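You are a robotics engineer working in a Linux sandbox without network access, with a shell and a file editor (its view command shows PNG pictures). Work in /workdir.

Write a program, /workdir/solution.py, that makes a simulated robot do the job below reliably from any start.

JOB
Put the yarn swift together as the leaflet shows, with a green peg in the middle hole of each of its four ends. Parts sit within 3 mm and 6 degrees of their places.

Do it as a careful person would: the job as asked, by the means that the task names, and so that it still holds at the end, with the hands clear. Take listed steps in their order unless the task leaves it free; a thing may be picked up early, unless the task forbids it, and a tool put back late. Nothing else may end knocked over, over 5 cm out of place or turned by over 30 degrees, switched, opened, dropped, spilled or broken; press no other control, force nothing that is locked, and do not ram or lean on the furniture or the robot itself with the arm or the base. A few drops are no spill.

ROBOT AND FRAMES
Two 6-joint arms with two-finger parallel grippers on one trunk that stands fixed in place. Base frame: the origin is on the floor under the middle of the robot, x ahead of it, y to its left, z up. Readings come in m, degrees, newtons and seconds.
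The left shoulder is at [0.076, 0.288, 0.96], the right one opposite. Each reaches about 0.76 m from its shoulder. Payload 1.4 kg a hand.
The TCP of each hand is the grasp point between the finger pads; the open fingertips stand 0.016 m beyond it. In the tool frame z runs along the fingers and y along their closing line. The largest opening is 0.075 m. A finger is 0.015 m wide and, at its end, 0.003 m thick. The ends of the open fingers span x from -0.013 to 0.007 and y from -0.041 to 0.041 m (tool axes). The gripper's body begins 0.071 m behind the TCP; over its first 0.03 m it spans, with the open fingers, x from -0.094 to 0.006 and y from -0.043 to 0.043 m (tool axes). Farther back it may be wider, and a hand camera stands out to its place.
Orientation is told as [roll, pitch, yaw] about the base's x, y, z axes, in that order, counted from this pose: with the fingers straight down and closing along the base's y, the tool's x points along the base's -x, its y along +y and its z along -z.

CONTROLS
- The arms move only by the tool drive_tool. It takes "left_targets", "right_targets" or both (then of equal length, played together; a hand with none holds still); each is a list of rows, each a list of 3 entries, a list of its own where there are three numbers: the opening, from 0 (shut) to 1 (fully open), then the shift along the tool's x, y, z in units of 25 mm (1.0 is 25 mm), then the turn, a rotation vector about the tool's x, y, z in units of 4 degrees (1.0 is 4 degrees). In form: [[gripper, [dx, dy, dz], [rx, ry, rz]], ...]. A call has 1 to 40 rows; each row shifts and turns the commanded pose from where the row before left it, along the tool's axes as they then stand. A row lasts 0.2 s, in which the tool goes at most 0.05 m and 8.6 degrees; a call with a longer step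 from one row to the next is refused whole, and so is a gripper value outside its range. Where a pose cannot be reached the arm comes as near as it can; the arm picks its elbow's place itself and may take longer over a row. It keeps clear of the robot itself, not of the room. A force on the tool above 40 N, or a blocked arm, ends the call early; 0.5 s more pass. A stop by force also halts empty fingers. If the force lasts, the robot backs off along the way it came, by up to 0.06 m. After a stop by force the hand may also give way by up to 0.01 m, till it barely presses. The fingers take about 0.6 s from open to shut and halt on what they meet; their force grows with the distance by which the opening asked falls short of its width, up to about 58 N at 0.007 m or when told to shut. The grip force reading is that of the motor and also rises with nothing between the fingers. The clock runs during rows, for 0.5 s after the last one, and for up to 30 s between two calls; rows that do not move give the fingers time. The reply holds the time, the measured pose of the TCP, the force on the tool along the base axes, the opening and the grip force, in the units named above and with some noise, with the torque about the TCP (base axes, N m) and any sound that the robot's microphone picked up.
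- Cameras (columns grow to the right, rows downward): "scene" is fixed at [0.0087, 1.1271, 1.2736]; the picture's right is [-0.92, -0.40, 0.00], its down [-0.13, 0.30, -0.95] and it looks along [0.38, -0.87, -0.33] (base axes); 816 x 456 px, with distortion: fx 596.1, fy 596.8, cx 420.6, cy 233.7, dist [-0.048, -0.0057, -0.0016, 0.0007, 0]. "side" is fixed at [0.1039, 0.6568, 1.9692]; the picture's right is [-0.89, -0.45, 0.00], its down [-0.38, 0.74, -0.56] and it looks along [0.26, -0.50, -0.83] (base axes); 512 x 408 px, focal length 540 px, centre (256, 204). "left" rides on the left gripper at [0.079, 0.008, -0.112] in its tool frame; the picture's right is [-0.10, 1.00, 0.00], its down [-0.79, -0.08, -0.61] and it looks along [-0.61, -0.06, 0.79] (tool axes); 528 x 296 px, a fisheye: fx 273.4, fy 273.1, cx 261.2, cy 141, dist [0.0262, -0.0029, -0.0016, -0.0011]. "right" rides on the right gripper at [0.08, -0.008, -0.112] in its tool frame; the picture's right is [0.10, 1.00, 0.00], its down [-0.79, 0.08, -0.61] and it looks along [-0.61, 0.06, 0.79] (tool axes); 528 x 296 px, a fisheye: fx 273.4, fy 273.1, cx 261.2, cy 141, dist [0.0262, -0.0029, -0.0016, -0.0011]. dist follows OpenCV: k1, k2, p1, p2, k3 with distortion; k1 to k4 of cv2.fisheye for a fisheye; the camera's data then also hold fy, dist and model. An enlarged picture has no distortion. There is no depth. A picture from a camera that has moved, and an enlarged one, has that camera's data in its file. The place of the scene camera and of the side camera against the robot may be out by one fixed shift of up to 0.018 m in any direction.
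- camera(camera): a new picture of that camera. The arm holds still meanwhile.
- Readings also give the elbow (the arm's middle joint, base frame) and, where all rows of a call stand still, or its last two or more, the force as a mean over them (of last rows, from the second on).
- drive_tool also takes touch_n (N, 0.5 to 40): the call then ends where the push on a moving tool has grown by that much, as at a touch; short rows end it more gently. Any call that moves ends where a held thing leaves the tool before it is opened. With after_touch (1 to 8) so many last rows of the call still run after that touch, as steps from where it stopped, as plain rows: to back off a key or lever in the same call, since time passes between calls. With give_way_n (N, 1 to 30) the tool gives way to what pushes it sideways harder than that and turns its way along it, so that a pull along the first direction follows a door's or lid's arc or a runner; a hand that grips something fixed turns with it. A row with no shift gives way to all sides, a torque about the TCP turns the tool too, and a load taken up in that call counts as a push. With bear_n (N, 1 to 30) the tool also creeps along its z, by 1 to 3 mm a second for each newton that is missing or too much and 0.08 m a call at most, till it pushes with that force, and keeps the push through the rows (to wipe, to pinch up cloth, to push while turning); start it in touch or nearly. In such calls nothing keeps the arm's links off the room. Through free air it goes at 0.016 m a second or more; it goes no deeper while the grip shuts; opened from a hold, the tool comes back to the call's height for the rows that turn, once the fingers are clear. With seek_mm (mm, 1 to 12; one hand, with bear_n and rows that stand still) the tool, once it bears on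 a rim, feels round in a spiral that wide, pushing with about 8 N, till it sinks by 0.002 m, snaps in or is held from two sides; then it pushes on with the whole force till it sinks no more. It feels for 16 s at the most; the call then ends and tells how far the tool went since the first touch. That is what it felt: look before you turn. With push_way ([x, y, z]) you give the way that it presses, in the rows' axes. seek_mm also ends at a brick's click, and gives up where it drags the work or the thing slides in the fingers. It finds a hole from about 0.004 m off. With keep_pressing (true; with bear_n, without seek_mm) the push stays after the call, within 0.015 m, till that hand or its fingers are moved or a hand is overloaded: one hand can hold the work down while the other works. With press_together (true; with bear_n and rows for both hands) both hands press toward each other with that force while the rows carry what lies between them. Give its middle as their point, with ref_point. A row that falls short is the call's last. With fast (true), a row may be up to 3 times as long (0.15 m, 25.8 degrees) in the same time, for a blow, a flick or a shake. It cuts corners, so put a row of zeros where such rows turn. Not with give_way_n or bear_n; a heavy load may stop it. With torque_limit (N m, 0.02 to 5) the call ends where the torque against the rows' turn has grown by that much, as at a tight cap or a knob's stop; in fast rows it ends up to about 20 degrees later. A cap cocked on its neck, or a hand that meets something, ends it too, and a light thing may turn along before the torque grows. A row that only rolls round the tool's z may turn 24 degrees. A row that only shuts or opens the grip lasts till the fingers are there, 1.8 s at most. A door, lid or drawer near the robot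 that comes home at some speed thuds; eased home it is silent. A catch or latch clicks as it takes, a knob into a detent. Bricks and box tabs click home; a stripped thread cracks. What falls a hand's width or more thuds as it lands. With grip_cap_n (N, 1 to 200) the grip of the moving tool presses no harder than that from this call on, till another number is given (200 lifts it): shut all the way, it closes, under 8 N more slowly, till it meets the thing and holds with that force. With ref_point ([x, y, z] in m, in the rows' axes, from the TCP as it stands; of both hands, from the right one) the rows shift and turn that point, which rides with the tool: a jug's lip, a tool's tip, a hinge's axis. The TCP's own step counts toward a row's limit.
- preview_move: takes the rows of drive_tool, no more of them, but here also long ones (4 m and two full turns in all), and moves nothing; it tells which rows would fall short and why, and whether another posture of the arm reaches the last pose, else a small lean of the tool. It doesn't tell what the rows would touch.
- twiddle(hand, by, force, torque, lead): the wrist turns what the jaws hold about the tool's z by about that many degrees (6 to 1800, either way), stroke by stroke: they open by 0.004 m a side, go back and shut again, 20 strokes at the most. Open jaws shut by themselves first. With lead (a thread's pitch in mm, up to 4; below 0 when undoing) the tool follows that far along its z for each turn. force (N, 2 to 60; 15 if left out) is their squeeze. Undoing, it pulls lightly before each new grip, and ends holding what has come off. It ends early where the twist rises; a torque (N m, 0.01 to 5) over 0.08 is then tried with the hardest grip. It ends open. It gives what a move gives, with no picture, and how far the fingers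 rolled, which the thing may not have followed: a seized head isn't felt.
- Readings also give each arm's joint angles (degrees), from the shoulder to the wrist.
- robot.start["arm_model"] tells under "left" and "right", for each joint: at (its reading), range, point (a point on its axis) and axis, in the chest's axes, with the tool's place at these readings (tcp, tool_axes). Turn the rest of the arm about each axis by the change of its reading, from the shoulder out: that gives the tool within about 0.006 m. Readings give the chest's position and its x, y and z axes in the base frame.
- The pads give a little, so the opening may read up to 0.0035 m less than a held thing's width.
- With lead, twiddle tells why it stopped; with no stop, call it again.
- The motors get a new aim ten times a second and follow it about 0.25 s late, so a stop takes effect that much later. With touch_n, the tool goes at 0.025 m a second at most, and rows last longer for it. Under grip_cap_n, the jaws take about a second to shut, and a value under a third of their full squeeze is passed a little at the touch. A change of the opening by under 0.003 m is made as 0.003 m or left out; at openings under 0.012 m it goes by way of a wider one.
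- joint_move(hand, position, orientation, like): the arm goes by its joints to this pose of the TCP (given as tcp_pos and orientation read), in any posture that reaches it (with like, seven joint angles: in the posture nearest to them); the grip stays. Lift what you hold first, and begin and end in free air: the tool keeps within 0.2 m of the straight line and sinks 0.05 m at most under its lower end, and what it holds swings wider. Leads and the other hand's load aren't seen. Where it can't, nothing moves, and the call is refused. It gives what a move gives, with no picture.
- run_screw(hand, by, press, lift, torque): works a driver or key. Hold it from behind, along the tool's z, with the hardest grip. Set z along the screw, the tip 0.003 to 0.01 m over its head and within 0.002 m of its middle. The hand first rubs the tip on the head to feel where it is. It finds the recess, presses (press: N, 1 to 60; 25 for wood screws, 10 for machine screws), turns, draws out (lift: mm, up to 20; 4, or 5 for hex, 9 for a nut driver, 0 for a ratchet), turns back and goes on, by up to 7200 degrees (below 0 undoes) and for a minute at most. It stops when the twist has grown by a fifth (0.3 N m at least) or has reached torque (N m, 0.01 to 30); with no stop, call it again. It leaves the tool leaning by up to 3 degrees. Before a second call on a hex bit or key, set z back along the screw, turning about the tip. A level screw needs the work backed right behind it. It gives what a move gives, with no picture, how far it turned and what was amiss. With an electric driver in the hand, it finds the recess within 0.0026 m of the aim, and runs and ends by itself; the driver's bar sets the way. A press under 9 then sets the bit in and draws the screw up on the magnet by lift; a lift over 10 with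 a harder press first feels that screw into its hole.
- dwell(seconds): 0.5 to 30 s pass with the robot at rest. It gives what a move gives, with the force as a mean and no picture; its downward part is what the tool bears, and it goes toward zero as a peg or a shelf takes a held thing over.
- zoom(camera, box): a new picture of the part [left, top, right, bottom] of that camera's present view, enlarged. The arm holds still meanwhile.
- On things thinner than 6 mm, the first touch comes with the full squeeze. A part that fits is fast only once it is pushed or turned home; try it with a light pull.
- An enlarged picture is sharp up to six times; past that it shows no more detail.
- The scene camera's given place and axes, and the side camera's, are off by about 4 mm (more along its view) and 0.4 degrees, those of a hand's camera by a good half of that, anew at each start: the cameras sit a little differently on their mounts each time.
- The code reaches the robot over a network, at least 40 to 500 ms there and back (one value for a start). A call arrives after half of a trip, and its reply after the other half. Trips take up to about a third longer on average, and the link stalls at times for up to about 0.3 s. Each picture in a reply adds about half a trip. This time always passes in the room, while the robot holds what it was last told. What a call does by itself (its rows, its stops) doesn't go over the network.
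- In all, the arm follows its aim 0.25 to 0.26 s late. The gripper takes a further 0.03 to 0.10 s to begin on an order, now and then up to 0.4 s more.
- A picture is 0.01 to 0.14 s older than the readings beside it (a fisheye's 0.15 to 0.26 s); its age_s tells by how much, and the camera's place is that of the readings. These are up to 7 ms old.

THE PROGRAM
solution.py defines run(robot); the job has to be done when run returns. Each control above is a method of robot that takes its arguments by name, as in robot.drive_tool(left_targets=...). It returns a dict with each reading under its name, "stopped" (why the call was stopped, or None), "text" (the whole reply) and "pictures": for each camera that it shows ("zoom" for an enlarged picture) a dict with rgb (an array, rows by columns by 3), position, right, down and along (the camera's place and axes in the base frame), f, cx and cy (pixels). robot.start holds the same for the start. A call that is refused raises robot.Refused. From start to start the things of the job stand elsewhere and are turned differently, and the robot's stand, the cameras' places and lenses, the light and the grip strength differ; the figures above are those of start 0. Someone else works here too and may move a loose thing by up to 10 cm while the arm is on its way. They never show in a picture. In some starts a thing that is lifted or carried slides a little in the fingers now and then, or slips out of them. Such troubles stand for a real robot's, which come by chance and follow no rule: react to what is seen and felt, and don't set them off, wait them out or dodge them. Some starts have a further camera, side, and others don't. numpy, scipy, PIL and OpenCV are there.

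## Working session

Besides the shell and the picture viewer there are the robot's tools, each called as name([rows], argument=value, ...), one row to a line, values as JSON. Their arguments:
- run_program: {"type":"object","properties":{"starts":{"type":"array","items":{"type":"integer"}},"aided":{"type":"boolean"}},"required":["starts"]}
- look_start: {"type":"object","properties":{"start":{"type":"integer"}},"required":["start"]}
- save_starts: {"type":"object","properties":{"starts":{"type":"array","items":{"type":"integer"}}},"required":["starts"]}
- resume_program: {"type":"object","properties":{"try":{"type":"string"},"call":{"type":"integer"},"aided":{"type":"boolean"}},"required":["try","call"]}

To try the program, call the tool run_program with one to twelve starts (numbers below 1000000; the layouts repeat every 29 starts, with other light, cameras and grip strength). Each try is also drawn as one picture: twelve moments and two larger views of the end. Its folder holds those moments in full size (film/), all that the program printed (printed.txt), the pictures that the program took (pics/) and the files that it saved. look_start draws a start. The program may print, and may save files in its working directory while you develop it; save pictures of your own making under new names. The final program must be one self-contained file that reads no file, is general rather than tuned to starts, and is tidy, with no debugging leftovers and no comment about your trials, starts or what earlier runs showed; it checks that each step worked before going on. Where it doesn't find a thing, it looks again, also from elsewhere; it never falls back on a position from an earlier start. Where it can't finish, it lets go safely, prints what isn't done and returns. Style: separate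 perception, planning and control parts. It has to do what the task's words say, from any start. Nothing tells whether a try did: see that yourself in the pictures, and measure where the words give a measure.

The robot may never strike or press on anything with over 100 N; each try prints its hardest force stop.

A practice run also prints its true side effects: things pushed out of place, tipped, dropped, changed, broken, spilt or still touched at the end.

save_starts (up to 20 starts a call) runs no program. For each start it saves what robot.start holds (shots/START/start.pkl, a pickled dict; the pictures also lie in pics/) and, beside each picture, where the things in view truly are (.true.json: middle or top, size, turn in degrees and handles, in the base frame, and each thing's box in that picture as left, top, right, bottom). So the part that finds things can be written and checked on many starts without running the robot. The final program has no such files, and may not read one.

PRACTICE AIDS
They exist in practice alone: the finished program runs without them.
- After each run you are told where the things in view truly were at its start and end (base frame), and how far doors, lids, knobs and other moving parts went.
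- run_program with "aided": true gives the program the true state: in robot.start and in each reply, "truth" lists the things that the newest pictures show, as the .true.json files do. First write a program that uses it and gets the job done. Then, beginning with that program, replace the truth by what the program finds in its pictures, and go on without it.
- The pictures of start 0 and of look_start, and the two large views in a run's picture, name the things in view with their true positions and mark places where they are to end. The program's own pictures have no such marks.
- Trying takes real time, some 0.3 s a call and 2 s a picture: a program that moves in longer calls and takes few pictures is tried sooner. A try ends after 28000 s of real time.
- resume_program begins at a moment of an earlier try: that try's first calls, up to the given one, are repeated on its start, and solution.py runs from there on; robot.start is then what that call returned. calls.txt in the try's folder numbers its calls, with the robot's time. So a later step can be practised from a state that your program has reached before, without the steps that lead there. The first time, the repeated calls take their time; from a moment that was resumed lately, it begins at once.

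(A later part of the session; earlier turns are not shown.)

```bash
cd /workdir; sed -n 1,420p src/b_perception.py
```

```text
# ======================================================================================
# Perception
# ======================================================================================

GRIPPER_GREY = 0.25     # the fingers' brightness where the table's is 1
SURE_SUPPORT, FARTHEST_VIEW = 0.76, 0.85    # what it takes to believe in a thing at first sight
NEAR_VIEW = 0.55        # from within which a thing's place is told well
MAP_STEP = 0.002
MAP_X, MAP_Y = np.arange(0.15, 0.95, MAP_STEP), np.arange(-0.75, 0.75, MAP_STEP)


def ramp(values, zero, one):
    return np.clip((values - zero) / (one - zero), 0, 1)


def likeness(rgb, colour):
    """How much each white-balanced pixel looks like the colour class, from 0 to 1."""
    logs = np.log(np.maximum(rgb, 0) + 0.01)
    red, blue, light = logs[..., 0] - logs[..., 1], logs[..., 2] - logs[..., 1], rgb[..., 1]
    if colour == WOOD:
        return ramp(blue, -0.1, -0.25) * ramp(red, -0.1, 0.03) * ramp(red + 0.35 * blue, 0.2, 0.12) \
            * ramp(light, 0.2, 0.35)
    if colour == DARK:
        return ramp(red, 0.05, 0.18) * ramp(red + 0.35 * blue, 0.04, 0.11) * ramp(light, 0.8, 0.55)
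    if colour == GREEN:
        return ramp(red, -0.15, -0.35) * ramp(blue, -0.03, -0.15)
    if colour == SHADED:
        return np.maximum(likeness(rgb, GREEN), ramp(light, 0.34, 0.24))
    if colour == SLATE:
        return ramp(blue - red, -0.2, -0.05) * ramp(red, -0.35, -0.2) * ramp(light, 0.8, 0.6)
    grey = ramp(np.hypot(red, blue), 0.22, 0.12)
    return grey * ramp(light, 0.25, 0.5) if colour == WHITE else grey * ramp(light, 1.0, 0.5)


def likenesses(rgb, colours):
    """The likeness of each column of pixels to its own colour class."""
    like = np.zeros(rgb.shape[:2])
    for colour in set(colours):
        like[:, colours == colour] = likeness(rgb[:, colours == colour], colour)
    return like


def whiteness(rgb):
    """Like the white class, but only where it is well lit."""
    return likeness(rgb, WHITE) * ramp(rgb[..., 1], 0.55, 0.9)


def camera_pose(shot):
    axes = np.array([shot["right"], shot["down"], shot["along"]]).T
    left, _, right = np.linalg.svd(axes)
    return rigid(left @ right, shot["position"])


class Picture:
    """An enlarged, distortion-free picture of a hand camera, placed in the room."""

    def __init__(self, shot, mount, tool, doubt, opening, gains=None):
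        self.tool, self.pose, self.doubt = tool, tool @ mount, doubt
        self.focal, self.centre = shot["f"], np.array([shot["cx"], shot["cy"]]) - 0.5
        raw = cv2.GaussianBlur(shot["rgb"].astype(np.float32), (0, 0), 0.6)
        self.size = np.array(raw.shape[1::-1])
        gripper = np.zeros(raw.shape[:2], np.uint8)
        for hull in gripper_hulls(opening):
            outline = np.clip(self.project(carry(tool, hull))[0], -1e5, 1e5)
            cv2.fillConvexPoly(gripper, cv2.convexHull(outline.round().astype(np.int32)), 1)
        self.gains = self._white_balance(raw, gripper) if gains is None else gains
        self.rgb = raw * self.gains
        margin = 2 * int(0.012 * self.focal) + 1
        self.clear = 1.0 - cv2.dilate(gripper, np.ones((margin, margin), np.uint8)).astype(np.float32)

    @staticmethod
    def _white_balance(raw, gripper):
        """Gains that make the grey fingers neutral and the brightest wide grey surface 1."""
        fingers = raw[cv2.erode(gripper, np.ones((25, 25), np.uint8)) > 0]
        fingers = fingers[fingers[:, 1] <= np.percentile(fingers[:, 1], 70)]
        gains = GRIPPER_GREY / np.median(fingers, axis=0)
        seen = (raw * gains)[(gripper == 0) & (whiteness(raw * gains) > 0.5)]
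        if len(seen) > 0.1 * gripper.size:
            gains = gains / np.percentile(seen[:, 1], 70)
        return gains.astype(np.float32)

    @property
    def eye(self):
        return self.pose[:3, 3]

    def moved(self, motion):
        other = copy.copy(self)
        other.tool, other.pose = motion @ self.tool, motion @ self.pose
        return other

    def project(self, points):
        """Pixels and depths of points of the room."""
        local = (points - self.eye) @ self.pose[:3, :3]
        depth = local[..., 2]
        return local[..., :2] / np.maximum(depth, 0.005)[..., None] * self.focal + self.centre, depth

    def remoteness(self, point):
        """How far a point seems to shift over the table for each radian that the camera errs."""
        sight = self.eye - point
        return np.linalg.norm(sight) / max(unit(sight)[2], 0.4)

    def sample(self, image, pixels):
        pixels = pixels.astype(np.float32)
        return cv2.remap(image, pixels[..., 0], pixels[..., 1], cv2.INTER_LINEAR)

    def shows(self, points, border=2.0):
        pixels, depth = self.project(points)
        inside = (depth > 0.02) & np.all((pixels > border) & (pixels < self.size - 1 - border), axis=-1)
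        return inside & (self.sample(self.clear, pixels[None])[0] > 0.99)

    def from_above(self, image, height):
        """The image laid on the level plane at this height, and where the plane is in view."""
        x, y = np.meshgrid(MAP_X, MAP_Y, indexing="ij")
        pixels, depth = self.project(np.stack([x, y, np.full_like(x, height)], axis=-1))
        seen = (self.sample(self.clear, pixels) > 0.99) & (depth > 0.02)
        return self.sample(image.astype(np.float32), pixels), seen.astype(np.float32)


@dataclass
class Item:
    """A part at a pose; spread tells how far it may be from there."""
    shape: Shape
    pose: np.ndarray
    spread: np.ndarray = field(default_factory=lambda: spread(5, 3, 2, 4))
    held: bool = False
    pivot: np.ndarray = field(default_factory=lambda: np.zeros(3))  # the point that it would turn about
    support: float = 0.0    # the share of its outline that the picture bears out
    merit: float = 0.0      # edge points borne out around its middle, less those that are not
    seen: int = 0           # outline points in view
    remoteness: float = 0.0     # of the view that it was seen in
    leaning: np.ndarray = None  # the further step, in its own axes, that the picture alone asks for
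    doubt: np.ndarray = None    # the covariance of that step

    @property
    def place(self):
        return self.pose[:3, 3]

    @property
    def reach(self):
        """How far from the item's edges to look for those of the picture."""
        if self.held:
            return 1.6 * self.spread[2]
        return np.clip(1.6 * self.spread[1], 0.004, 0.03 if self.shape is BOARD else 0.014 if self.shape.boxes else 0.01)

    @property
    def found(self):
        return self.seen >= 25 and self.support >= 0.55

    def moved(self, motion):
        return replace(self, pose=motion @ self.pose)


def nearest_gap(points, things):
    return min([item.shape.distance(carry(inverse(item.pose), points)).min() for item in things], default=1.0)


def visible_edges(picture, item, scene):
    """The item's edge samples that the picture should show, with a flag for outline edges."""
    eye = carry(inverse(item.pose), picture.eye)
    edges = item.shape.outline(eye)
    sight = unit(eye - edges["point"])
    one, other = (edges["face"] * sight).sum(axis=1), (edges["other_face"] * sight).sum(axis=1)
    outline = (one * other < 0) & ~edges["hole"]
    steep = np.minimum(one, other) > np.where(edges["colour"] == SHADED, 0.08, 0.3)
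    keep = np.where(edges["hole"], one > 0.15, outline | steep)
    keep &= picture.shows(carry(item.pose, edges["point"]))
    edges, outline = edges[keep], outline[keep]
    lifted = edges["point"] + 0.0002 * (edges["face"] + edges["other_face"])
    lifted[edges["hole"]] += 0.002 * edges["face"][edges["hole"]]
    keep = np.ones(len(edges), bool)
    for body in scene:
        local = inverse(body.pose)
        keep &= ~body.shape.hides(carry(local @ item.pose, lifted), carry(local, picture.eye))
    return edges[keep], outline[keep]


def edge_frames(picture, pose, edges):
    """Each edge sample's pixel, its direction there, and the outward direction across it."""
    points, rotation = carry(pose, edges["point"]), pose[:3, :3]
    pixels = picture.project(points)[0]
    along = unit(picture.project(points + 1e-4 * edges["tangent"] @ rotation.T)[0] - pixels)
    outward = np.where(edges["hole"][:, None], edges["other_face"], edges["face"] + edges["other_face"])
    lean = picture.project(points + 1e-4 * outward @ rotation.T)[0] - pixels
    across = along[:, ::-1] * (1, -1)
    return pixels, along, across * np.where((across * lean).sum(axis=1) < 0, -1, 1)[:, None]


def slide(picture, items, scene, reach=0.024):
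    """How well the items' outlines show at best, and the motion over the table that brings them there."""
    samples = []
    for item in items:
        edges, outline = visible_edges(picture, item, scene)
        edges = edges[(outline | edges["hole"]) & (edges["colour"] == item.shape.colour)]
        samples.append((edges, carry(item.pose, edges["point"]), edge_frames(picture, item.pose, edges)[2]))
    edges, points, across = (np.concatenate(part) for part in zip(*samples))
    if len(edges) < 10:
        return 0.0, np.eye(4)
    edges, points, across = (part[::1 + len(part) // 120] for part in (edges, points, across))
    steps = np.arange(-reach, reach + 0.001, 0.002)
    shifts = np.array(list(itertools.product(steps, steps, [0.0])))
    best = (-1.0, None)
    for yaw in np.arange(-6, 6.1, 1.5) if items[0].shape.boxes else [0.0]:
        turned = swayed(items[0].place, np.radians([0, 0, 0, 0, 0, yaw]))
        pixels = picture.project(carry(turned, points) + shifts[:, None])[0]
        inner, outer = (picture.sample(picture.rgb, pixels + way * across) for way in (-2.5, 2.5))
        lighter = inner.mean(axis=2) - outer.mean(axis=2)
        contrast = np.linalg.norm(inner - outer, axis=2) / (0.15 + np.minimum(inner, outer).mean(axis=2))
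        kind = np.where(edges["hole"], lighter > 0, 1.3 - likenesses(outer, edges["colour"]))
        score = np.sqrt(np.minimum(contrast, 0.4)) * kind * likenesses(inner, edges["colour"])
        score = (score * picture.sample(picture.clear, pixels)).mean(axis=1)
        score *= 1 - 0.15 * np.linalg.norm(shifts, axis=1) / reach - 0.01 * abs(yaw)
        if score.max() > best[0]:
            best = score.max(), shift(*shifts[score.argmax()]) @ turned
    return best


@dataclass
class Match:
    """Edge samples of a part, each with the picture's edge that was found for it."""
    edges: np.ndarray
    outline: np.ndarray     # whether the sample is on the part's outline
    targets: np.ndarray     # pixels
    across: np.ndarray
    valid: np.ndarray
    likeness: np.ndarray    # of the pixels on the part's side
    contrast: np.ndarray


def match_edges(picture, pose, edges, outline, reach):
    """For each edge sample, the best fitting image edge within reach pixels across it."""
    pixels, along, across = edge_frames(picture, pose, edges)
    steps = np.arange(-reach - 2, reach + 2.01, 0.5)
    track = pixels[:, None] + steps[:, None] * across[:, None]
    colours = sum(picture.sample(picture.rgb, track + side * along[:, None]) for side in (-1, 0, 1)) / 3
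    clear = picture.sample(picture.clear, track) > 0.99
    like = likenesses(colours.swapaxes(0, 1), edges["colour"]).T
    slope = np.linalg.norm(colours[:, 2:] - colours[:, :-2], axis=2)[:, 2:-2]
    light = colours.mean(axis=2)
    inner, outer = like[:, :-8], like[:, 8:]
    darker = light[:, :-8] - light[:, 8:]
    kind = np.where(outline[:, None], 1.15 - outer, 0.3)
    kind[(outline & (edges["colour"] == SHADED))[:, None] & (outer > 0.5)] = 0.0
    kind = np.where(edges["hole"][:, None], darker > 0, kind) * (inner + 0.05)
    here = slope[:, 1:-1]
    contrast = here / (0.15 + np.minimum(light[:, :-8], light[:, 8:]))
    peak = (here >= slope[:, :-2]) & (here >= slope[:, 2:]) & (contrast > 0.035) & clear[:, 4:-4]
    score = peak * np.sqrt(contrast) * kind * np.exp(-(steps[4:-4] / reach)**2)
    best, rows = score.argmax(axis=1), np.arange(len(edges))
    before, at, after = (slope[rows, best + k] for k in range(3))
    offset = steps[best + 4] + 0.25 * (before - after) / np.minimum(before - 2 * at + after, -1e-9)
    valid = (score[rows, best] > 0) & (abs(offset) < reach + 1)
    targets = pixels + np.where(valid, offset, 0)[:, None] * across
    return Match(edges, outline, targets, across, valid, inner[rows, best], contrast[rows, best])


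def edge_equations(picture, points, match):
    """Pixel misses, and how they change as each point moves through the room."""
    (pixels, depth), targets, across = picture.project(points), match.targets, match.across
    slant = (pixels - picture.centre) / picture.focal
    gradient = np.c_[across, -(across * slant).sum(axis=1)] * (picture.focal / depth)[:, None]
    return ((pixels - targets) * across).sum(axis=1), gradient @ picture.pose[:3, :3].T


def lever(pose, points, gradient):
    return np.c_[gradient @ pose[:3, :3], np.cross(points - pose[:3, 3], gradient) @ pose[:3, :3]]


def shared_errors(match, points):
    """Ways in which many edge samples err alike, one to a column, each at its usual size in pixels.

    Blur and shadow shift whole edges, above all those on the table, and a peg's flats alter its girth.
    """
    edges = match.edges
    kinds = edges["kind"][:, None] == np.unique(edges["kind"])
    on_table = points[:, 2] < TABLE + 0.002
    girth = (edges["colour"] == GREEN) & (abs(edges["tangent"][:, 2]) > 0.9)
    return np.c_[kinds * np.where(on_table, 0.6, 0.25)[:, None], 0.25 * match.outline, girth]


def fit(picture, items, others=()):
    """Moves the camera and the items, each within its doubt, until their edges match.

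    Others only hide things. Returns the corrected picture and the moved items.
    """
    prior = block_diag(np.linalg.inv(picture.doubt), *[np.diag(item.spread**-2) for item in items])
    state = np.zeros(len(prior))

    def placed():
        sway = swayed(picture.tool[:3, 3], state[:6])
        return picture.moved(sway), [
            replace(item, pose=(sway if item.held else np.eye(4)) @ item.pose @ swayed(item.pivot, own),
                    support=0.0, seen=0)
            for item, own in zip(items, state[6:].reshape(-1, 6))]

    widest = np.array([item.reach * picture.focal / np.linalg.norm(item.place - picture.eye)
                       for item in items]).clip(3, 40)
    for radii in np.round(np.vstack([widest, np.geomspace(widest, 2, 6), np.full(len(items), 2)])):
        view, current = placed()
        matches, evidence = {}, {}
        for k, item in enumerate(current):
            edges, outline = visible_edges(view, item, current + list(others))
            if len(edges):
                matches[k] = match_edges(view, item.pose, edges, outline, radii[k])
        for _ in range(3):
            normal, pull = prior.copy(), -prior @ state
            for k, match in matches.items():
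                points = carry(current[k].pose, match.edges["point"])
                miss, gradient = edge_equations(view, points, match)
                rows = np.c_[lever(shift(*view.tool[:3, 3]), points, gradient) * (0 if items[k].held else -1),
                             lever(current[k].pose @ shift(*items[k].pivot), points, gradient)]
                scale = max(0.5, radii[k] / 4)
                weight = match.valid / (1 + (miss / scale)**2)**1.5 / (4 * scale**2)
                shared = shared_errors(match, points)
                felt = shared.T * weight
                weighted = rows.T * weight - (felt @ rows).T @ np.linalg.solve(felt @ shared + np.eye(len(felt)), felt)
                columns = np.r_[:6, 6 * k + 6:6 * k + 12]
                normal[np.ix_(columns, columns)] += weighted @ rows
                pull[columns] -= weighted @ miss
                evidence[k] = weighted[6:] @ rows[:, 6:], -weighted[6:] @ miss
            state = state + np.linalg.solve(normal, pull)
            view, current = placed()
    view.doubt = np.linalg.inv(normal)[:6, :6]
    for k, (information, pull) in evidence.items():
        current[k].doubt = np.linalg.inv(information + np.diag(spread(50, 50, 30, 30)**-2))
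        current[k].leaning = current[k].doubt @ pull
        judge(view, current[k], matches[k])
    return view, current


def judge(picture, item, match):
    """Notes how well the picture bears the item out, by its weaker kind of edges."""
    edges = match.edges
    near = match.valid & (abs(edge_equations(picture, carry(item.pose, edges["point"]), match)[0]) < 1.2)
    coloured = match.likeness > 0.25
    good = near & (coloured | (match.contrast > 0.12) | (edges["colour"] == STEEL))
    telling = match.outline | edges["hole"]
    lengthwise = abs(edges["tangent"][:, np.subtract(*item.shape.bounds()).argmin()]) > 0.9999
    shares = [good[group].mean() for group in (telling & lengthwise, telling & ~lengthwise) if group.sum() >= 8]
    item.support = (0.7 * min(shares, default=0.0) + 0.3 * max(shares, default=0.0)) \
        * ramp((good & coloured).sum() / max(good.sum(), 1), 0.05, 0.3)
    item.seen = int(telling.sum())
    item.remoteness = picture.remoteness(item.place)
    middle = abs(edges["point"][:, 0]) < 0.021
    item.merit = (good & middle).sum() - 2.0 * (telling & middle & ~good).sum()


def peaks(score, threshold, gap, count):
    """Map cells of the best scores, at least gap apart."""
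    score, found = score.copy(), []
    while len(found) < count and score.max() > threshold:
        i, j = np.unravel_index(score.argmax(), score.shape)
        found.append((i, j))
        cv2.circle(score, (int(j), int(i)), int(gap / MAP_STEP), -1.0, -1)
    return found


def spot_slabs(picture, like, length, width, height, count=4):
    """Level poses at which a rectangle of this likeness and size may lie, best first."""
    like, seen = picture.from_above(like, height)
    evidence = cv2.resize((2 * like - 1) * seen, None, fx=0.5, fy=0.5, interpolation=cv2.INTER_AREA)
    rows, columns = evidence.shape
    side = int(np.hypot(rows, columns)) + 1
    inner = [int(size / MAP_STEP / 4) * 2 + 1 for size in (length, width)]
    outer = [inner[0] + 10, inner[1] + 6]
    best, best_yaw = np.full(evidence.shape, -1, np.float32), np.zeros(evidence.shape)
    for yaw in range(-90, 90, 3):
        warp = cv2.getRotationMatrix2D((columns / 2, rows / 2), -yaw, 1)
        warp[:, 2] += (side / 2 - columns / 2, side / 2 - rows / 2)
        turned = cv2.warpAffine(evidence, warp, (side, side))
        core, whole = (cv2.boxFilter(turned, -1, tuple(size[::-1]), normalize=False) for size in (inner, outer))
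        ring = np.prod(outer) - np.prod(inner)
        score = 0.6 * core / np.prod(inner) - 0.4 * (whole - core) / ring
        score = cv2.warpAffine(score, warp, (columns, rows), flags=cv2.INTER_LINEAR | cv2.WARP_INVERSE_MAP)
        best_yaw[score > best], best = yaw, np.maximum(score, best)
    best = cv2.resize(best, None, fx=2, fy=2, interpolation=cv2.INTER_CUBIC)
    return [level(MAP_X[i], MAP_Y[j], height, best_yaw[i // 2, j // 2])
            for i, j in peaks(best, 0.35, max(0.03, width), count)]


def spot_discs(picture, height, count=4):
    """Level poses at which a white ring with a dark hole may lie, best first."""
    light, seen = picture.from_above(np.log(picture.rgb[..., 1] + 0.05), height)
    white = picture.from_above(whiteness(picture.rgb), height)[0]
    radius = np.hypot(*np.mgrid[-18:19, -18:19]) * MAP_STEP

    def mean(image, near, far):
        kernel = ((radius >= near) & (radius <= far)).astype(np.float32)
        return cv2.filter2D(image, -1, kernel / kernel.sum())

    face = mean(light, 0.009, 0.019)
    blotchy = np.sqrt(np.maximum(mean(light**2, 0.009, 0.019) - face**2, 0))
    score = np.minimum(face - mean(light, 0, 0.003), 0.5) + np.minimum(face - mean(light, 0.027, 0.034), 0.3)
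    score = (score - 3 * blotchy) * (mean(white * seen, 0.009, 0.019) > 0.8) * seen
    return [level(MAP_X[i], MAP_Y[j], height) for i, j in peaks(score, 0.12, 0.03, count)]


def spot_pegs(picture, height, count=6):
    """Poses at which a peg may stand with its shoulder at this height, best first."""
    green = likeness(picture.rgb, GREEN)

    def layer(z):
        like, seen = picture.from_above(green, height + z)
        return cv2.blur((2 * like - 1) * seen, (5, 5))

    body = np.mean([layer(z) for z in np.linspace(0.005, PEG_LENGTH - 0.005, 6)], axis=0)
    ends = np.mean([layer(z) for z in (-0.022, -0.014, PEG_LENGTH + 0.014)], axis=0)
    return [level(MAP_X[i], MAP_Y[j], height) for i, j in peaks(0.7 * body - 0.3 * ends, 0.55, 0.04, count)]


def spot(picture, shape):
    """Guesses at where things of this shape are in the picture."""
    if shape is BOARD:
        like = np.max([likeness(picture.rgb, colour) for colour in (SLATE, WOOD, DARK, GREEN)], axis=0)
        return [Item(shape, pose, spread(100, 1, 0.3, 15))
                for pose in spot_slabs(picture, like, *BOARD_SIZE[:2], TABLE + BOARD_SIZE[2], count=3)]
    if shape is DISC:
        return [Item(shape, raised(pose, -DISC_HEIGHT / 2), spread(100, 4, 4, 0.01))
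                for pose in spot_discs(picture, TABLE + 0.016)]
    if shape is SEATED_PEG:
        return [Item(shape, pose, spread(100, 1, 1, 0.01))
```

```bash
cd /workdir; sed -n 420,801p src/b_perception.py
```

```text
        return [Item(shape, pose, spread(100, 1, 1, 0.01))
                for height in (SOCKET_TOP, 2 * BAR_HEIGHT + DISC_HEIGHT) for pose in spot_pegs(picture, TABLE + height)]
    if shape is PEG:
        poses = spot_slabs(picture, likeness(picture.rgb, GREEN), PEG_LENGTH, 2 * PEG_RADIUS, TABLE + 0.011)
        return [Item(shape, pose @ turn("z", yaw) @ LYING @ shift(z=-PEG_LENGTH / 2), spread((5, 100), 100, (10, 4), 0.01))
                for pose in poses for yaw in (0, 180)]
    length = 2 * shape.bounds()[1][0]
    return [Item(shape, raised(pose, -0.005), spread(100, 8, (0.5, 2), 15))
            for pose in spot_slabs(picture, likeness(picture.rgb, shape.colour), length, BAR_WIDTH, TABLE + 0.022)]


PEGS = ("first peg", "second peg", "third peg", "fourth peg")
BOARDS = ("one board", "other board")
FEET, ARMS = ("base", "cross foot"), ("lower arm", "upper arm")
STAND = (*FEET, "disc")
SHAPES = {**dict.fromkeys(BOARDS, BOARD), "base": BASE, "cross foot": FOOT, "lower arm": LOWER_ARM,
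          "upper arm": UPPER_ARM_BAR, **dict.fromkeys(PEGS, SEATED_PEG), "disc": DISC}
TWINS = {BASE: FOOT, FOOT: BASE, LOWER_ARM: UPPER_ARM_BAR, UPPER_ARM_BAR: LOWER_ARM}


class Scene:
    """Where the things were last seen."""

    def __init__(self):
        self.things = {}
        self.lost = {}      # where things were last known to be before they went missing
        self.built = {}     # the parts of the swift so far, each with its place on the base
        self.swift = None   # the base's pose, as all the parts on its pin tell it
        self.spin = 0.0     # how far the arms have turned on the pin
        self.sockets = []   # those that pegs were taken from
        self.other_hand = []    # the hand that is not at work, while it is near the swift

    def besides(self, *names):
        return [item for name, item in self.things.items() if name not in names] + self.sockets + self.other_hand

    def boards(self):
        return [self.things[name] for name in BOARDS if name in self.things]

    def obstacles(self, *names):
        """The things but these, and the room that the seated pegs would sweep if the arms turned."""
        pegs = [self.place_of(name) for name in PEGS if name in self.built]
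        sweep = [Item(PEGS_SWEEP, level(*self.swift[:2, 3], pose[2, 3])) for pose in pegs[:1]]
        return self.besides(*names) + sweep

    def place_of(self, name):
        return self.swift @ turn("z", 0.0 if name in STAND else self.spin) @ self.built[name]

    def expected(self, name):
        """The thing as remembered; set exactly level if it seems to rest as it should."""
        item = self.things[name]
        if item.held:
            return item
        if item.shape is PEG:
            return Item(PEG, item.pose, spread((2, 5), 5, (4, 2), 0.01))
        x, y, z = item.place
        on_board = nearest_gap([(x, y, TABLE + 0.003)], self.boards()) < 0
        if item.shape is BOARD:
            rest, lean = TABLE + BOARD_SIZE[2], 0.4
        elif item.shape is DISC:
            rest, lean = TABLE + on_board * BOARD_SIZE[2] + DISC_HEIGHT / 2, 0.3
        elif item.shape.boxes:
            rest, lean = TABLE + on_board * RAIL_TOP + BAR_HEIGHT / 2, 0.1
        else:
            rest, lean = TABLE + SOCKET_TOP, 1.2
        yaw = 3 if item.shape.boxes else 0.01
        if name in self.built:
            rocks = name not in STAND and "upper arm" in self.built
            return Item(item.shape, self.place_of(name), spread(3, 0.4, max(lean, 1.0 * rocks), yaw))
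        if lean_of(item.pose) < 2.5 and z < rest + 0.005:
            return Item(item.shape, level(x, y, rest, yaw_of(item.pose)), spread(5, 0.4, lean, yaw))
        return Item(item.shape, item.pose, spread(5, 3, (1, 2) if item.shape.boxes else 3, yaw))

    def update(self, items, unsure=()):
        """Remembers the items; hidden parts of the swift follow those that were seen."""
        self.things.update(items)
        on_pin = {name: items[name] for name in self.built if name in items and name not in (*PEGS, *unsure)}
        if not on_pin:
            return

        def turned(names):
            turns = [wrap(yaw_of(on_pin[name].pose) - yaw_of(self.place_of(name)), 180)
                     for name in names if name in on_pin]
            return np.mean(turns) if turns else 0.0

        weights = [item.pose[:2, :2] @ np.linalg.inv(item.doubt)[:2, :2] @ item.pose[:2, :2].T
                   for item in on_pin.values()]
        centre = np.linalg.solve(sum(weights), sum(w @ item.place[:2] for w, item in zip(weights, on_pin.values())))
        self.swift = level(*centre, self.swift[2, 3], yaw_of(self.swift) + turned(FEET))
        self.spin += turned(ARMS)
        self.arrange(set(self.built) - set(items))

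    def settle(self, name):
        self.things[name] = replace(self.things[name], pose=self.expected(name).pose)

    def reorient(self, name, spin):
        """Turns a part's frame about its axis, by an angle that leaves the part looking the same."""
        self.things[name] = replace(self.things[name], pose=self.things[name].pose @ turn("z", spin))
        if name in self.built:
            self.built[name] = self.built[name] @ turn("z", spin)

    def arrange(self, names):
        for name in names:
            self.things[name] = replace(self.things[name], pose=self.place_of(name))


class Reckoning:
    """A Kalman filter over both arms' errors and the things' places (x, y and yaw).

    A thing seen from two postures shows how the arm errs, and that in turn corrects the places
    of all the things that this arm has seen.
    """
    ARM_DOUBT = np.array([0.5, 0.8, 0.8, 4, 2, 4, 2.5, 2.5, 2.5, 25, 25, 25, 1, 1, 2, 0.3, 0.2, 0.2])
    TIP_DOUBT = 0.004       # the readings are much truer in position than in orientation
    PLANAR = [0, 1, 5]
    UNKNOWN, RESTLESS = spread(100, 0, 0, 30)[PLANAR], spread(0.7, 0, 0, 0.3)[PLANAR]

    def __init__(self, arms, scene):
        self.arms, self.scene = arms, scene
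        self.joints = {arm.side: np.zeros(6) for arm in arms}
        blocks = {arm.side: self._arm_doubt(arm) for arm in arms}
        blocks.update(dict.fromkeys(SHAPES, np.diag(self.UNKNOWN**2)))
        self.covariance = block_diag(*blocks.values())
        ends = np.cumsum([len(block) for block in blocks.values()])
        self.slots = {name: np.arange(end - len(blocks[name]), end) for name, end in zip(blocks, ends)}

    def _arm_doubt(self, arm):
        doubt = np.diag(self.ARM_DOUBT**2)
        slope = arm.sensitivity(shift(*ARM_ROOT[arm.side] + (0.38, 0, -0.1)) @ pointing(10))[:3]
        gain = doubt @ slope.T @ np.linalg.inv(slope @ doubt @ slope.T + self.TIP_DOUBT**2 * np.eye(3))
        return doubt - gain @ slope @ doubt

    def _fade(self, slots, kept, sizes):
        self.covariance[slots] *= kept
        self.covariance[:, slots] *= kept
        self.covariance[slots, slots] += np.square(sizes)

    def forget(self, name):
        self._fade(self.slots[name], 0.0, self.UNKNOWN)

    def expect(self, arm, read):
        """The tool's likely true pose at a new reading, and the covariance of that."""
        joints, slots = joints_of(arm.side, read)[0], self.slots[arm.side]
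        kept = 0.98 * np.exp(-np.linalg.norm(joints - self.joints[arm.side]) / 60)
        sway = self.ARM_DOUBT[arm.SWAY] * (1 + (arm.joint_errors(read)[2] / 12)**2)
        self._fade(slots[arm.SWAY], kept, sway * np.sqrt(1 - kept**2))
        arm.errors[arm.SWAY] *= kept
        self.joints[arm.side] = joints
        slope = arm.sensitivity(read)
        doubt = slope @ self.covariance[np.ix_(slots, slots)] @ slope.T
        return arm.true_pose(read), doubt + np.diag(spread(0.1, 0.1, 0.01, 0.01)**2)

    def learn(self, arm, read, tool, items, guesses):
        """Takes in items as a picture with the tool at this pose shows them, and as they were expected."""
        guesses = dict(guesses)
        for name, item in sorted(items.items(), key=lambda pair: pair[1].remoteness):
            built = name in self.scene.built
            if item.held or item.shape is PEG or built and name in PEGS:
                continue
            mark = "base" if built else name
            self._fade(self.slots[mark], 1.0, self.RESTLESS)
            for moved in (False, True):
                if moved:
                    self.forget(mark)
                seen = item.moved(arm.true_pose(read) @ inverse(tool))
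                change = self._update(*self._surprise(arm, read, mark, seen, guesses[name], built and name in ARMS))
                if change is not None:
                    self._apply(change, guesses)
                    break

    def _surprise(self, arm, read, mark, seen, guess, spins):
        """How the thing as seen differs from the guess: the difference, its slope and its noise."""
        axes = block_diag(seen.pose[:3, :3], seen.pose[:3, :3])
        loose = guess.spread.copy()
        loose[self.PLANAR] = 0.0005, 0.0005, 0.003 if seen.shape.boxes and not spins else 1.0
        lever = np.eye(6)
        lever[:3, 3:] = np.cross(np.eye(3), seen.place - arm.true_pose(read)[:3, 3]).T
        slope = np.zeros((6, len(self.covariance)))
        slope[:, self.slots[arm.side]] = -lever @ arm.sensitivity(read)
        slope[self.PLANAR, self.slots[mark]] = 1.0
        return (sway_between(guess.pose, seen.pose) + axes @ seen.leaning, slope,
                axes @ (seen.doubt + np.diag(loose**2)) @ axes.T)

    def _update(self, surprise, slope, noise):
        """The change that explains the surprise, or None if that is beyond belief."""
        weight = np.linalg.inv(slope @ self.covariance @ slope.T + noise)
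        if surprise @ weight @ surprise > 25:
            return None
        gain = self.covariance @ slope.T @ weight
        self.covariance -= gain @ slope @ self.covariance
        self.covariance = (self.covariance + self.covariance.T) / 2
        return gain @ surprise

    def _apply(self, change, guesses):
        def motion(mark, pivot):
            x, y, yaw = change[self.slots[mark]]
            return swayed(pivot, (x, y, 0, 0, 0, yaw))

        scene = self.scene
        for arm in self.arms:
            arm.errors += change[self.slots[arm.side]]
        swift = motion("base", scene.swift[:3, 3]) if scene.built else None
        for things in (scene.things, guesses):
            for name, item in things.items():
                things[name] = item.moved(swift if name in scene.built else motion(name, item.place))
        if scene.built:
            scene.swift = swift @ scene.swift


class Sighting:
    """What one picture shows: the items found in it, and its camera as corrected by them."""

    def __init__(self, picture, scene):
        self.picture, self.scene, self.items = picture, scene, {}

    def _cover(self, names):
        things = {**self.scene.things, **self.items}
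        return [item for name, item in things.items() if name not in names and item.shape is not BOARD] + self.scene.other_hand

    def _accept(self, picture, items):
        motion = picture.pose @ inverse(self.picture.pose)
        self.items = {**{name: item.moved(motion) for name, item in self.items.items()}, **items}
        self.picture = picture

    def in_view(self, item):
        return self.picture.shows(carry(item.pose, item.shape.edges["point"])).mean()

    def recognise(self, guesses, unsure=()):
        """Confirms the guesses; if they fit poorly, tries whether the camera is lower or higher than told."""
        resting = [name for name, item in guesses.items()
                   if not item.held and name not in unsure and self.in_view(item) > 0.5]
        best, most = None, -1.0
        for lift in (0.0, -0.006, 0.006):
            trial, motion = copy.copy(self), shift(z=lift)
            trial.picture = self.picture.moved(motion)
            trial.confirm({name: item.moved(motion) if item.held else item for name, item in guesses.items()}, unsure)
            found = [trial.items[name] for name in resting if name in trial.items]
            evidence = sum(item.seen * (item.support - 0.5) for item in found)
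            if evidence > 1.15 * most:
                best, most = trial, evidence
                if not resting or evidence > 0.38 * sum(item.seen for item in found):
                    break
        self.picture, self.items = best.picture, best.items

    def confirm(self, guesses, unsure=()):
        """Fits the guesses together and keeps those that the picture bears out."""
        guesses = {name: item for name, item in guesses.items() if self.in_view(item) > 0.1}
        swift = [name for name in self.scene.built if name in guesses]
        loose = [[name] for name, item in guesses.items()
                 if name not in swift and not item.held and item.shape is not BOARD]
        guesses.update({name: self._better_hold(name, item) for name, item in guesses.items() if item.held})
        for group in [swift] * bool(swift) + loose:
            others = self._cover(guesses) + [item for name, item in guesses.items() if name not in group]
            guesses.update(zip(group, self._better_start([guesses[name] for name in group], others)))
        for name in set(unsure) & set(guesses):
            guess, others = guesses[name], self._cover(guesses) + [guesses[other] for other in guesses if other != name]
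            wide = replace(guess, spread=guess.spread * (3, 3, 2, 2, 2, 2))
            starts = [wide.moved(shift(z=height)) for height in (0.0, 0.006, 0.012)]
            guesses[name] = self._best_of(guess, starts, others)
        while guesses:
            picture, items = fit(self.picture, list(guesses.values()), self._cover(guesses))
            found = {name: item for name, item in zip(guesses, items) if item.found}
            if len(found) == len(guesses):
                return self._accept(picture, found)
            guesses = {name: guesses[name] for name in found}

    def _better_start(self, guesses, others):
        """The guesses as they are, or shifted over the table together if that fits better."""
        motion = slide(self.picture, guesses, guesses + others)[1]
        slid = [guess.moved(motion) for guess in guesses]
        distance, angle = apart(guesses[0].pose, slid[0].pose)
        if distance < 0.003 and angle < 1:
            return guesses

        def borne_out(start):
            items = fit(self.picture, start, others)[1]
            return sum(item.support * item.seen for item in items) / (10 + sum(item.seen for item in items))

        return max(guesses, slid, key=borne_out)

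    def _better_hold(self, name, guess):
        """The guess at a held part, allowing for it to have pivoted, slid or been centred between the fingers."""
        tool, others = self.picture.tool, self._cover([name])
        loose = replace(guess, spread=guess.spread * (2, 2, 4, 2, 2, 2))
        starts = [loose.moved(shift(z=-sink) @ tool @ turn("y", pivot) @ inverse(tool))
                  for pivot in (0, 4, -4, 8, -8, 13, -13, 19, -19, 26, -26) for sink in (0.0, 0.006, 0.012)]
        starts[1:1] = [loose.moved(shift(*aside * tool[:3, 1])) for aside in (0.0025, -0.0025, 0.005, -0.005)]
        return self._best_of(guess, starts, others)

    def _best_of(self, guess, starts, others):
        """The guess, at the pose of the first fit that is well borne out, or else of the best nearby."""
        def worth(item):
            distance, angle = apart(guess.pose, item.pose)
            return item.found * (item.support - 5 * distance - 0.003 * angle) * np.sqrt(item.seen)

        best = guess
        for count, start in enumerate([guess, *starts]):
            best = max(best, fit(self.picture, [start], others)[1][0], key=worth)
            if best.support > max(0.78, 0.94 - 0.08 * count):
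                break
        return replace(guess, pose=best.pose)

    def find_swift(self):
        """Puts the scene's swift where the picture shows it, however it was shifted or its arms spun."""
        scene = self.scene
        stand, rotor = ([name for name in scene.built if (name in STAND) == low] for low in (True, False))

        def best_motion(names, centres, widest, reach):
            items, pivot = [scene.expected(name) for name in names], scene.swift[:3, 3]
            trials = []
            for centre, yaw in itertools.product(centres, np.arange(-widest, widest + 1, 12)):
                jump = swayed(pivot, (*centre[:2] - pivot[:2], 0, 0, 0, np.radians(yaw)))
                moved = [item.moved(jump) for item in items]
                score, motion = slide(self.picture, moved, moved + self._cover(names), reach)
                trials.append((score * (1 - abs(yaw) / 900), motion @ jump))
            return max(trials, key=lambda trial: trial[0])[1]

        top = scene.things[(rotor or stand)[0]]
        likely = spot_slabs(self.picture, likeness(self.picture.rgb, top.shape.colour),
                            2 * top.shape.bounds()[1][0], BAR_WIDTH, top.place[2] + BAR_HEIGHT / 2)
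        centres = [pose[:3, 3] for pose in [scene.swift, *likely]
                   if np.linalg.norm((pose - scene.swift)[:2, 3]) < 0.16
                   and all(np.linalg.norm(pose[:2, 3] - item.place[:2]) > 0.03 for item in self._cover(scene.built)
                           if not item.held)]
        scene.swift = best_motion(rotor or stand, centres, 180 if set(rotor) & set(PEGS) else 84, 0.012) @ scene.swift
        scene.arrange(scene.built)
        if rotor:
            scene.swift, scene.spin = scene.swift @ turn("z", scene.spin), 0.0
            yaw = yaw_of(best_motion(stand, [scene.swift[:3, 3]], 84, 0.002))
            scene.swift, scene.spin = scene.swift @ turn("z", yaw), -yaw
            scene.arrange(scene.built)

    def is_twin(self, name, item):
        """Whether the middle of this bar looks more like that of its look-alike."""
        if item.shape not in TWINS:
            return False
        twin = Item(TWINS[item.shape], item.pose, spread(1, 1, 0.3, 0.3))
        own = replace(twin, shape=item.shape)
        merits = [fit(self.picture, [guess], self._cover([name]))[1][0].merit for guess in (own, twin)]
        return merits[1] >= merits[0]

    def in_line(self, first, second):
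        """Whether one of two things hides the other's middle."""
        return any(front.shape.hides(carry(inverse(front.pose) @ back.pose, [np.mean(back.shape.bounds(), axis=0)]),
                                     carry(inverse(front.pose), self.picture.eye))[0]
                   for front, back in ((first, second), (second, first)))

    def _tilts(self):
        """The picture with its camera as told and, while that is in much doubt, tilted either way."""
        sizes, axes = np.linalg.eigh(self.picture.doubt[3:5, 3:5])
        step = np.r_[0, 0, 0, np.sqrt(sizes[-1]) * axes[:, -1], 0]
        counts = (0, 1, -1, 2, -2) if sizes[-1] > np.radians(2)**2 else (0,)
        return [self.picture.moved(swayed(self.picture.tool[:3, 3], count * step)) for count in counts]

    def discover(self, name):
        """Searches the whole picture for a thing; returns whether it is there."""
        shape = SHAPES[name]
        best = (SURE_SUPPORT - 0.1 * (shape is DISC), None)     # the disc is as light as the table
        taken = [item for other, item in {**self.scene.things, **self.items}.items()
                 if other != name and item.shape.colour == shape.colour]
        gap = 0.15 if shape is BOARD else 0.025 if shape.boxes else 0.05
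        for picture in self._tilts():
            for guess in spot(picture, shape) + (spot(picture, PEG) if name in self.scene.lost and name in PEGS else []):
                trial = copy.copy(self)
                trial._accept(picture, {})
                if picture.remoteness(guess.place) > FARTHEST_VIEW or trial.in_view(guess) < 0.4 \
                        or any(np.linalg.norm(guess.place[:2] - other.place[:2]) < gap for other in taken):
                    continue
                trial.confirm({name: guess})
                item = trial.items.get(name)
                if trial.picture is not picture and item.support > best[0] and trial._plainly_shows(name, taken):
                    best = item.support, trial
            if best[0] > 0.92:
                break
        if best[1]:
            self.picture, self.items = best[1].picture, best[1].items
        return bool(best[1])

    def _plainly_shows(self, name, alike):
        """Whether enough of a thing is in view to tell it from its look-alikes."""
        item = self.items[name]
        return self.in_view(item) > (0.5 if item.shape is BOARD else 0.7) and self.picture.shows(item.place[None])[0] \
            and not any(self.in_line(item, other) for other in alike) and not self.is_twin(name, item)
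```

```bash
cd /workdir; cp -r src bak/src_12; cat dev/z_debug.py; grep -n "" runs/049_start65/trace.txt | sed -n '1,5p'; wc -l runs/049_start65/trace.txt
```

```text
# ---- development tracing (not part of the final program)
import pickle as _pickle, time as _time, traceback as _tb, io as _io, base64 as _b64, zlib as _zl
_LOG = open("trace.txt", "w")
_REC, _LOOKS = [], {}
_STATE = dict(call=0, t=0.0, last={})
def _p(*a): print(*a, file=_LOG, flush=True)
def _f(v, n=1): return "[" + " ".join(f"{x:.{n}f}" for x in np.ravel(v)) + "]"
def _d(a, b):
    e = untwist(inverse(a) @ b); return _f(e[:3] * 1000) + _f(np.degrees(e[3:]))
class _Robot:
    def __init__(self, robot): self._r, self.start, self.Refused = robot, robot.start, robot.Refused
    def __getattr__(self, name):
        def call(**kw):
            r = getattr(self._r, name)(**kw)
            _STATE["call"] += 1; _STATE["t"] = r.get("time_s", _STATE["t"]); _STATE["last"] = r
            keep = {k: v for k, v in r.items() if k not in ("pictures", "text", "arm_model")}
            keep["pictures"] = {c: {k: v for k, v in p.items() if k != "rgb"} for c, p in (r.get("pictures") or {}).items()}
            _REC.append((name, kw, keep))
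            for line in r.get("text", "").splitlines():
                if "sound" in line or "heard" in line or "stopped" in line or "short" in line: _p("   !!", _STATE["call"], line[:200])
            return r
        return call
def _dumps(obj):
    names = {id(v): k for k, v in globals().items() if isinstance(v, Shape) or isinstance(v, type) and v.__module__ == Shape.__module__}
    class P(_pickle.Pickler):
        def persistent_id(s, o): return "robot" if isinstance(o, _Robot) else names.get(id(o))
    f = _io.BytesIO(); P(f, 4).dump(obj); return _zl.compress(f.getvalue())
def _loads(blob, robot):
    class U(_pickle.Unpickler):
        def persistent_load(s, k): return robot if k == "robot" else globals()[k]
    return U(_io.BytesIO(_zl.decompress(blob))).load()
def _wrap(cls, name, before=None, after=None):
    inner = getattr(cls, name)
    def outer(self, *a, **k):
        if before: before(self, *a, **k)
        out = inner(self, *a, **k)
        if after: after(self, out, *a, **k)
        return out
    setattr(cls, name, outer)
_SHORT = {"one board": "B1", "other board": "B2", "base": "ba", "cross foot": "ft", "lower arm": "lo", "upper arm": "up", "disc": "di",
          "first peg": "p1", "second peg": "p2", "third peg": "p3", "fourth peg": "p4"}
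_TRUE = {"base": "swift base", "cross foot": "dark cross foot", "disc": "bearing disc", "lower arm": "swift arm", "upper arm": "swift arm"}
def _off(name, item):
    c = [t["centre"][:2] for t in _STATE["last"].get("truth") or [] if t["name"].endswith(_TRUE.get(name) or ("yarn peg" if "peg" in name else "board"))]
    return min((item.place[:2] - np.array(x) for x in c), key=np.linalg.norm) * 1000 if c else None
def _mis(self, step):
    m = Misfit.of(self.scene.things[step.name], self.seat(step))
    return f"h{1000 * m.height:.1f} m{_f(1000 * (turn('z', 180 - yaw_of(self.hand.pose))[:2, :2] @ m.miss))} l{m.lean:.1f} t{m.twist:.1f}"
def _looked(self, seen, *a, **k):
    th, step = self.scene.things, _STATE.get("step")
    if self.load and step and self.load.name != step.name: step = _STATE.get("steps", {}).get(self.load.name, step)
    s = " ".join(f"{_SHORT.get(n, n)}{min(99, th[n].support * 100):.0f}" for n in th if n in seen)
    offs = [o for o in (_off(n, th[n]) for n in seen) if o is not None]
    if offs: s += " W" + _f(np.median(offs, axis=0), 0)
    if step and step.name in seen and self.scene.swift is not None:
        if self.load or k.get("unsure"): s += " " + _mis(self, step)
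        if self.load and step.name in PEGS: s += f" above{1000 * Misfit.of(th[step.name], self.level_seat(step)).height:.1f}"
        if self.load and apart(self.load.pose, inverse(self.load.plan.grip.tool))[1] > 2.5: s += " hand" + _d(inverse(self.load.plan.grip.tool), self.load.pose)
        if not self.load and not k.get("unsure") and "plan" in _STATE: s += " grasp" + _d(th[step.name].pose, self.hand.pose @ inverse(_STATE["plan"].grip.tool))
    if "lower arm" in self.scene.built and abs(self.scene.spin) > 1: s += f" spin{self.scene.spin:.1f}"
    if k.get("swift_lost"): s += " SWIFT" + _f(self.scene.swift[:2, 3], 3) + f"y{yaw_of(self.scene.swift):.0f}"
    if k.get("missing"):
        s += "\n      " + " ".join(f"{_SHORT[n]}{_f(th[n].place, 3)}y{yaw_of(th[n].pose):.0f}l{lean_of(th[n].pose):.1f}" for n in k["missing"] if n in th)
    _p(f"  #{_STATE['call']} {self.hand.side[0]} {s}")
def _looking(self, *a, **k): _LOOKS[_STATE["call"] + 1] = _dumps((self, a, k, _STATE.get("step")))
_wrap(Workplace, "look", before=_looking, after=_looked)
def _taking(self, step, plan, *a, **k):
    _STATE["plan"], name = plan, step.name
    _STATE.setdefault("steps", {})[name] = step
    _p(f"TAKE {name} #{_STATE['call']} t={_STATE['t']} {plan.arm.side} tilt {lean_of(plan.grip.tool):.0f} x{plan.grip.tool[0,3]*1000:.0f} spins {plan.spin} {plan.seat_spin} cost {plan.cost:.0f} at {_f(self.scene.things[name].place, 3)}")
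_wrap(Builder, "take", before=_taking)
def _performing(self, step):
    _STATE.update(step=step); _STATE.pop("plan", None)
    if step.name not in self.scene.built:
        _LOOKS[-_STATE["call"]] = _dumps((self, (), {}, step))
        _p(f"STEP {step.name} #{_STATE['call']} seat {_f(self.seat(step)[:3,3],3)} yaw {yaw_of(self.seat(step)):.0f} errors", *[_f(a.errors[:6]) + _f(a.errors[9:12], 0) for a in self.arms])
_wrap(Builder, "perform", before=_performing)
for _n in ("search", "search_swift", "survey", "dive", "sink", "plug_in", "let_go", "recover", "lose", "drag", "set_down", "steady", "put_back"):
    _wrap(Builder, _n, before=lambda self, *a, _n=_n, **k: _p("   >", _n, *[_f(1000 * (x[:3, 3] if x.ndim == 2 else x)) if isinstance(x, np.ndarray) else _f(1000 * x.way) + _f(lean_of(x.tool)) if isinstance(x, Drag) else f"{x.arm.side} tilt {lean_of(x.grip.tool):.0f} spin {x.spin}" if isinstance(x, Transfer) else x for x in a if not isinstance(x, Step)]))
_wrap(Hand, "stir", after=lambda self, out, r: _p(f"    stir {1000 * r:.1f}"))
_wrap(Hand, "press", after=lambda self, out, point, force: _p(f"    press {force:.0f}"))
_wrap(Hand, "nudge", after=lambda self, out, *a, **k: _p(f"     nudge err{_f((self.pose - a[0])[:3, 3] * 1000)} lag{_f(self.lag[:3] * 1000)} F{_f(_STATE['last'][self.side + '_force'], 0)} w{self.opening*1000:.1f}"))
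_wrap(Hand, "set_opening", after=lambda self, out, o: _p(f"     jaw {o*1000:.0f} -> {self.opening*1000:.1f}"))
def print(*a, _print=print, **k):
    _print(*a, **k)
    if "file" not in k: _p("SAID", *a)
_run, _RESUME = run, None
def run(robot):
    t0 = _time.time(); wrapped = _Robot(robot)
    if _RESUME:
        state = _loads(_b64.b64decode(_RESUME), wrapped)[0]
        Builder.__init__ = lambda self, robot: vars(self).update(vars(state))
        vars(state).setdefault("helper", None); vars(state.scene).setdefault("other_hand", [])
        if hasattr(state, "steps") and isinstance(state.steps[0].handles[0], str):
            by = {s.name: s for s in state.steps}
            for s in state.steps: s.handles = tuple(by[n] for n in s.handles)
    try: _run(wrapped)
    except Exception:
        _p(_tb.format_exc()); raise
    finally:
        _p(f"END real {_time.time() - t0:.0f}s cpu {_time.process_time():.0f}s calls {_STATE['call']}")
        _pickle.dump(dict(start=robot.start, calls=_REC, looks=_LOOKS), open("rec.pkl", "wb"))
1:   > survey
2:  #3 r B199 p199 p297 p399 p497 W[-4 4]
3:      B1[0.414 -0.259 0.746]y5l0.2 p1[0.310 -0.208 0.764]y-0l0.1 p2[0.419 -0.298 0.764]y-0l0.5 p3[0.410 -0.199 0.764]y-0l0.5 p4[0.319 -0.307 0.764]y-0l0.3
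4:  #6 l B298 ba94 ft97 lo99 up80 W[-3 7]
5:      B2[0.390 0.367 0.746]y7l0.1 ba[0.499 0.085 0.749]y48l0.0 ft[0.400 0.287 0.763]y7l0.0 lo[0.390 0.367 0.763]y7l0.0 up[0.381 0.446 0.763]y7l0.0
802 runs/049_start65/trace.txt
```

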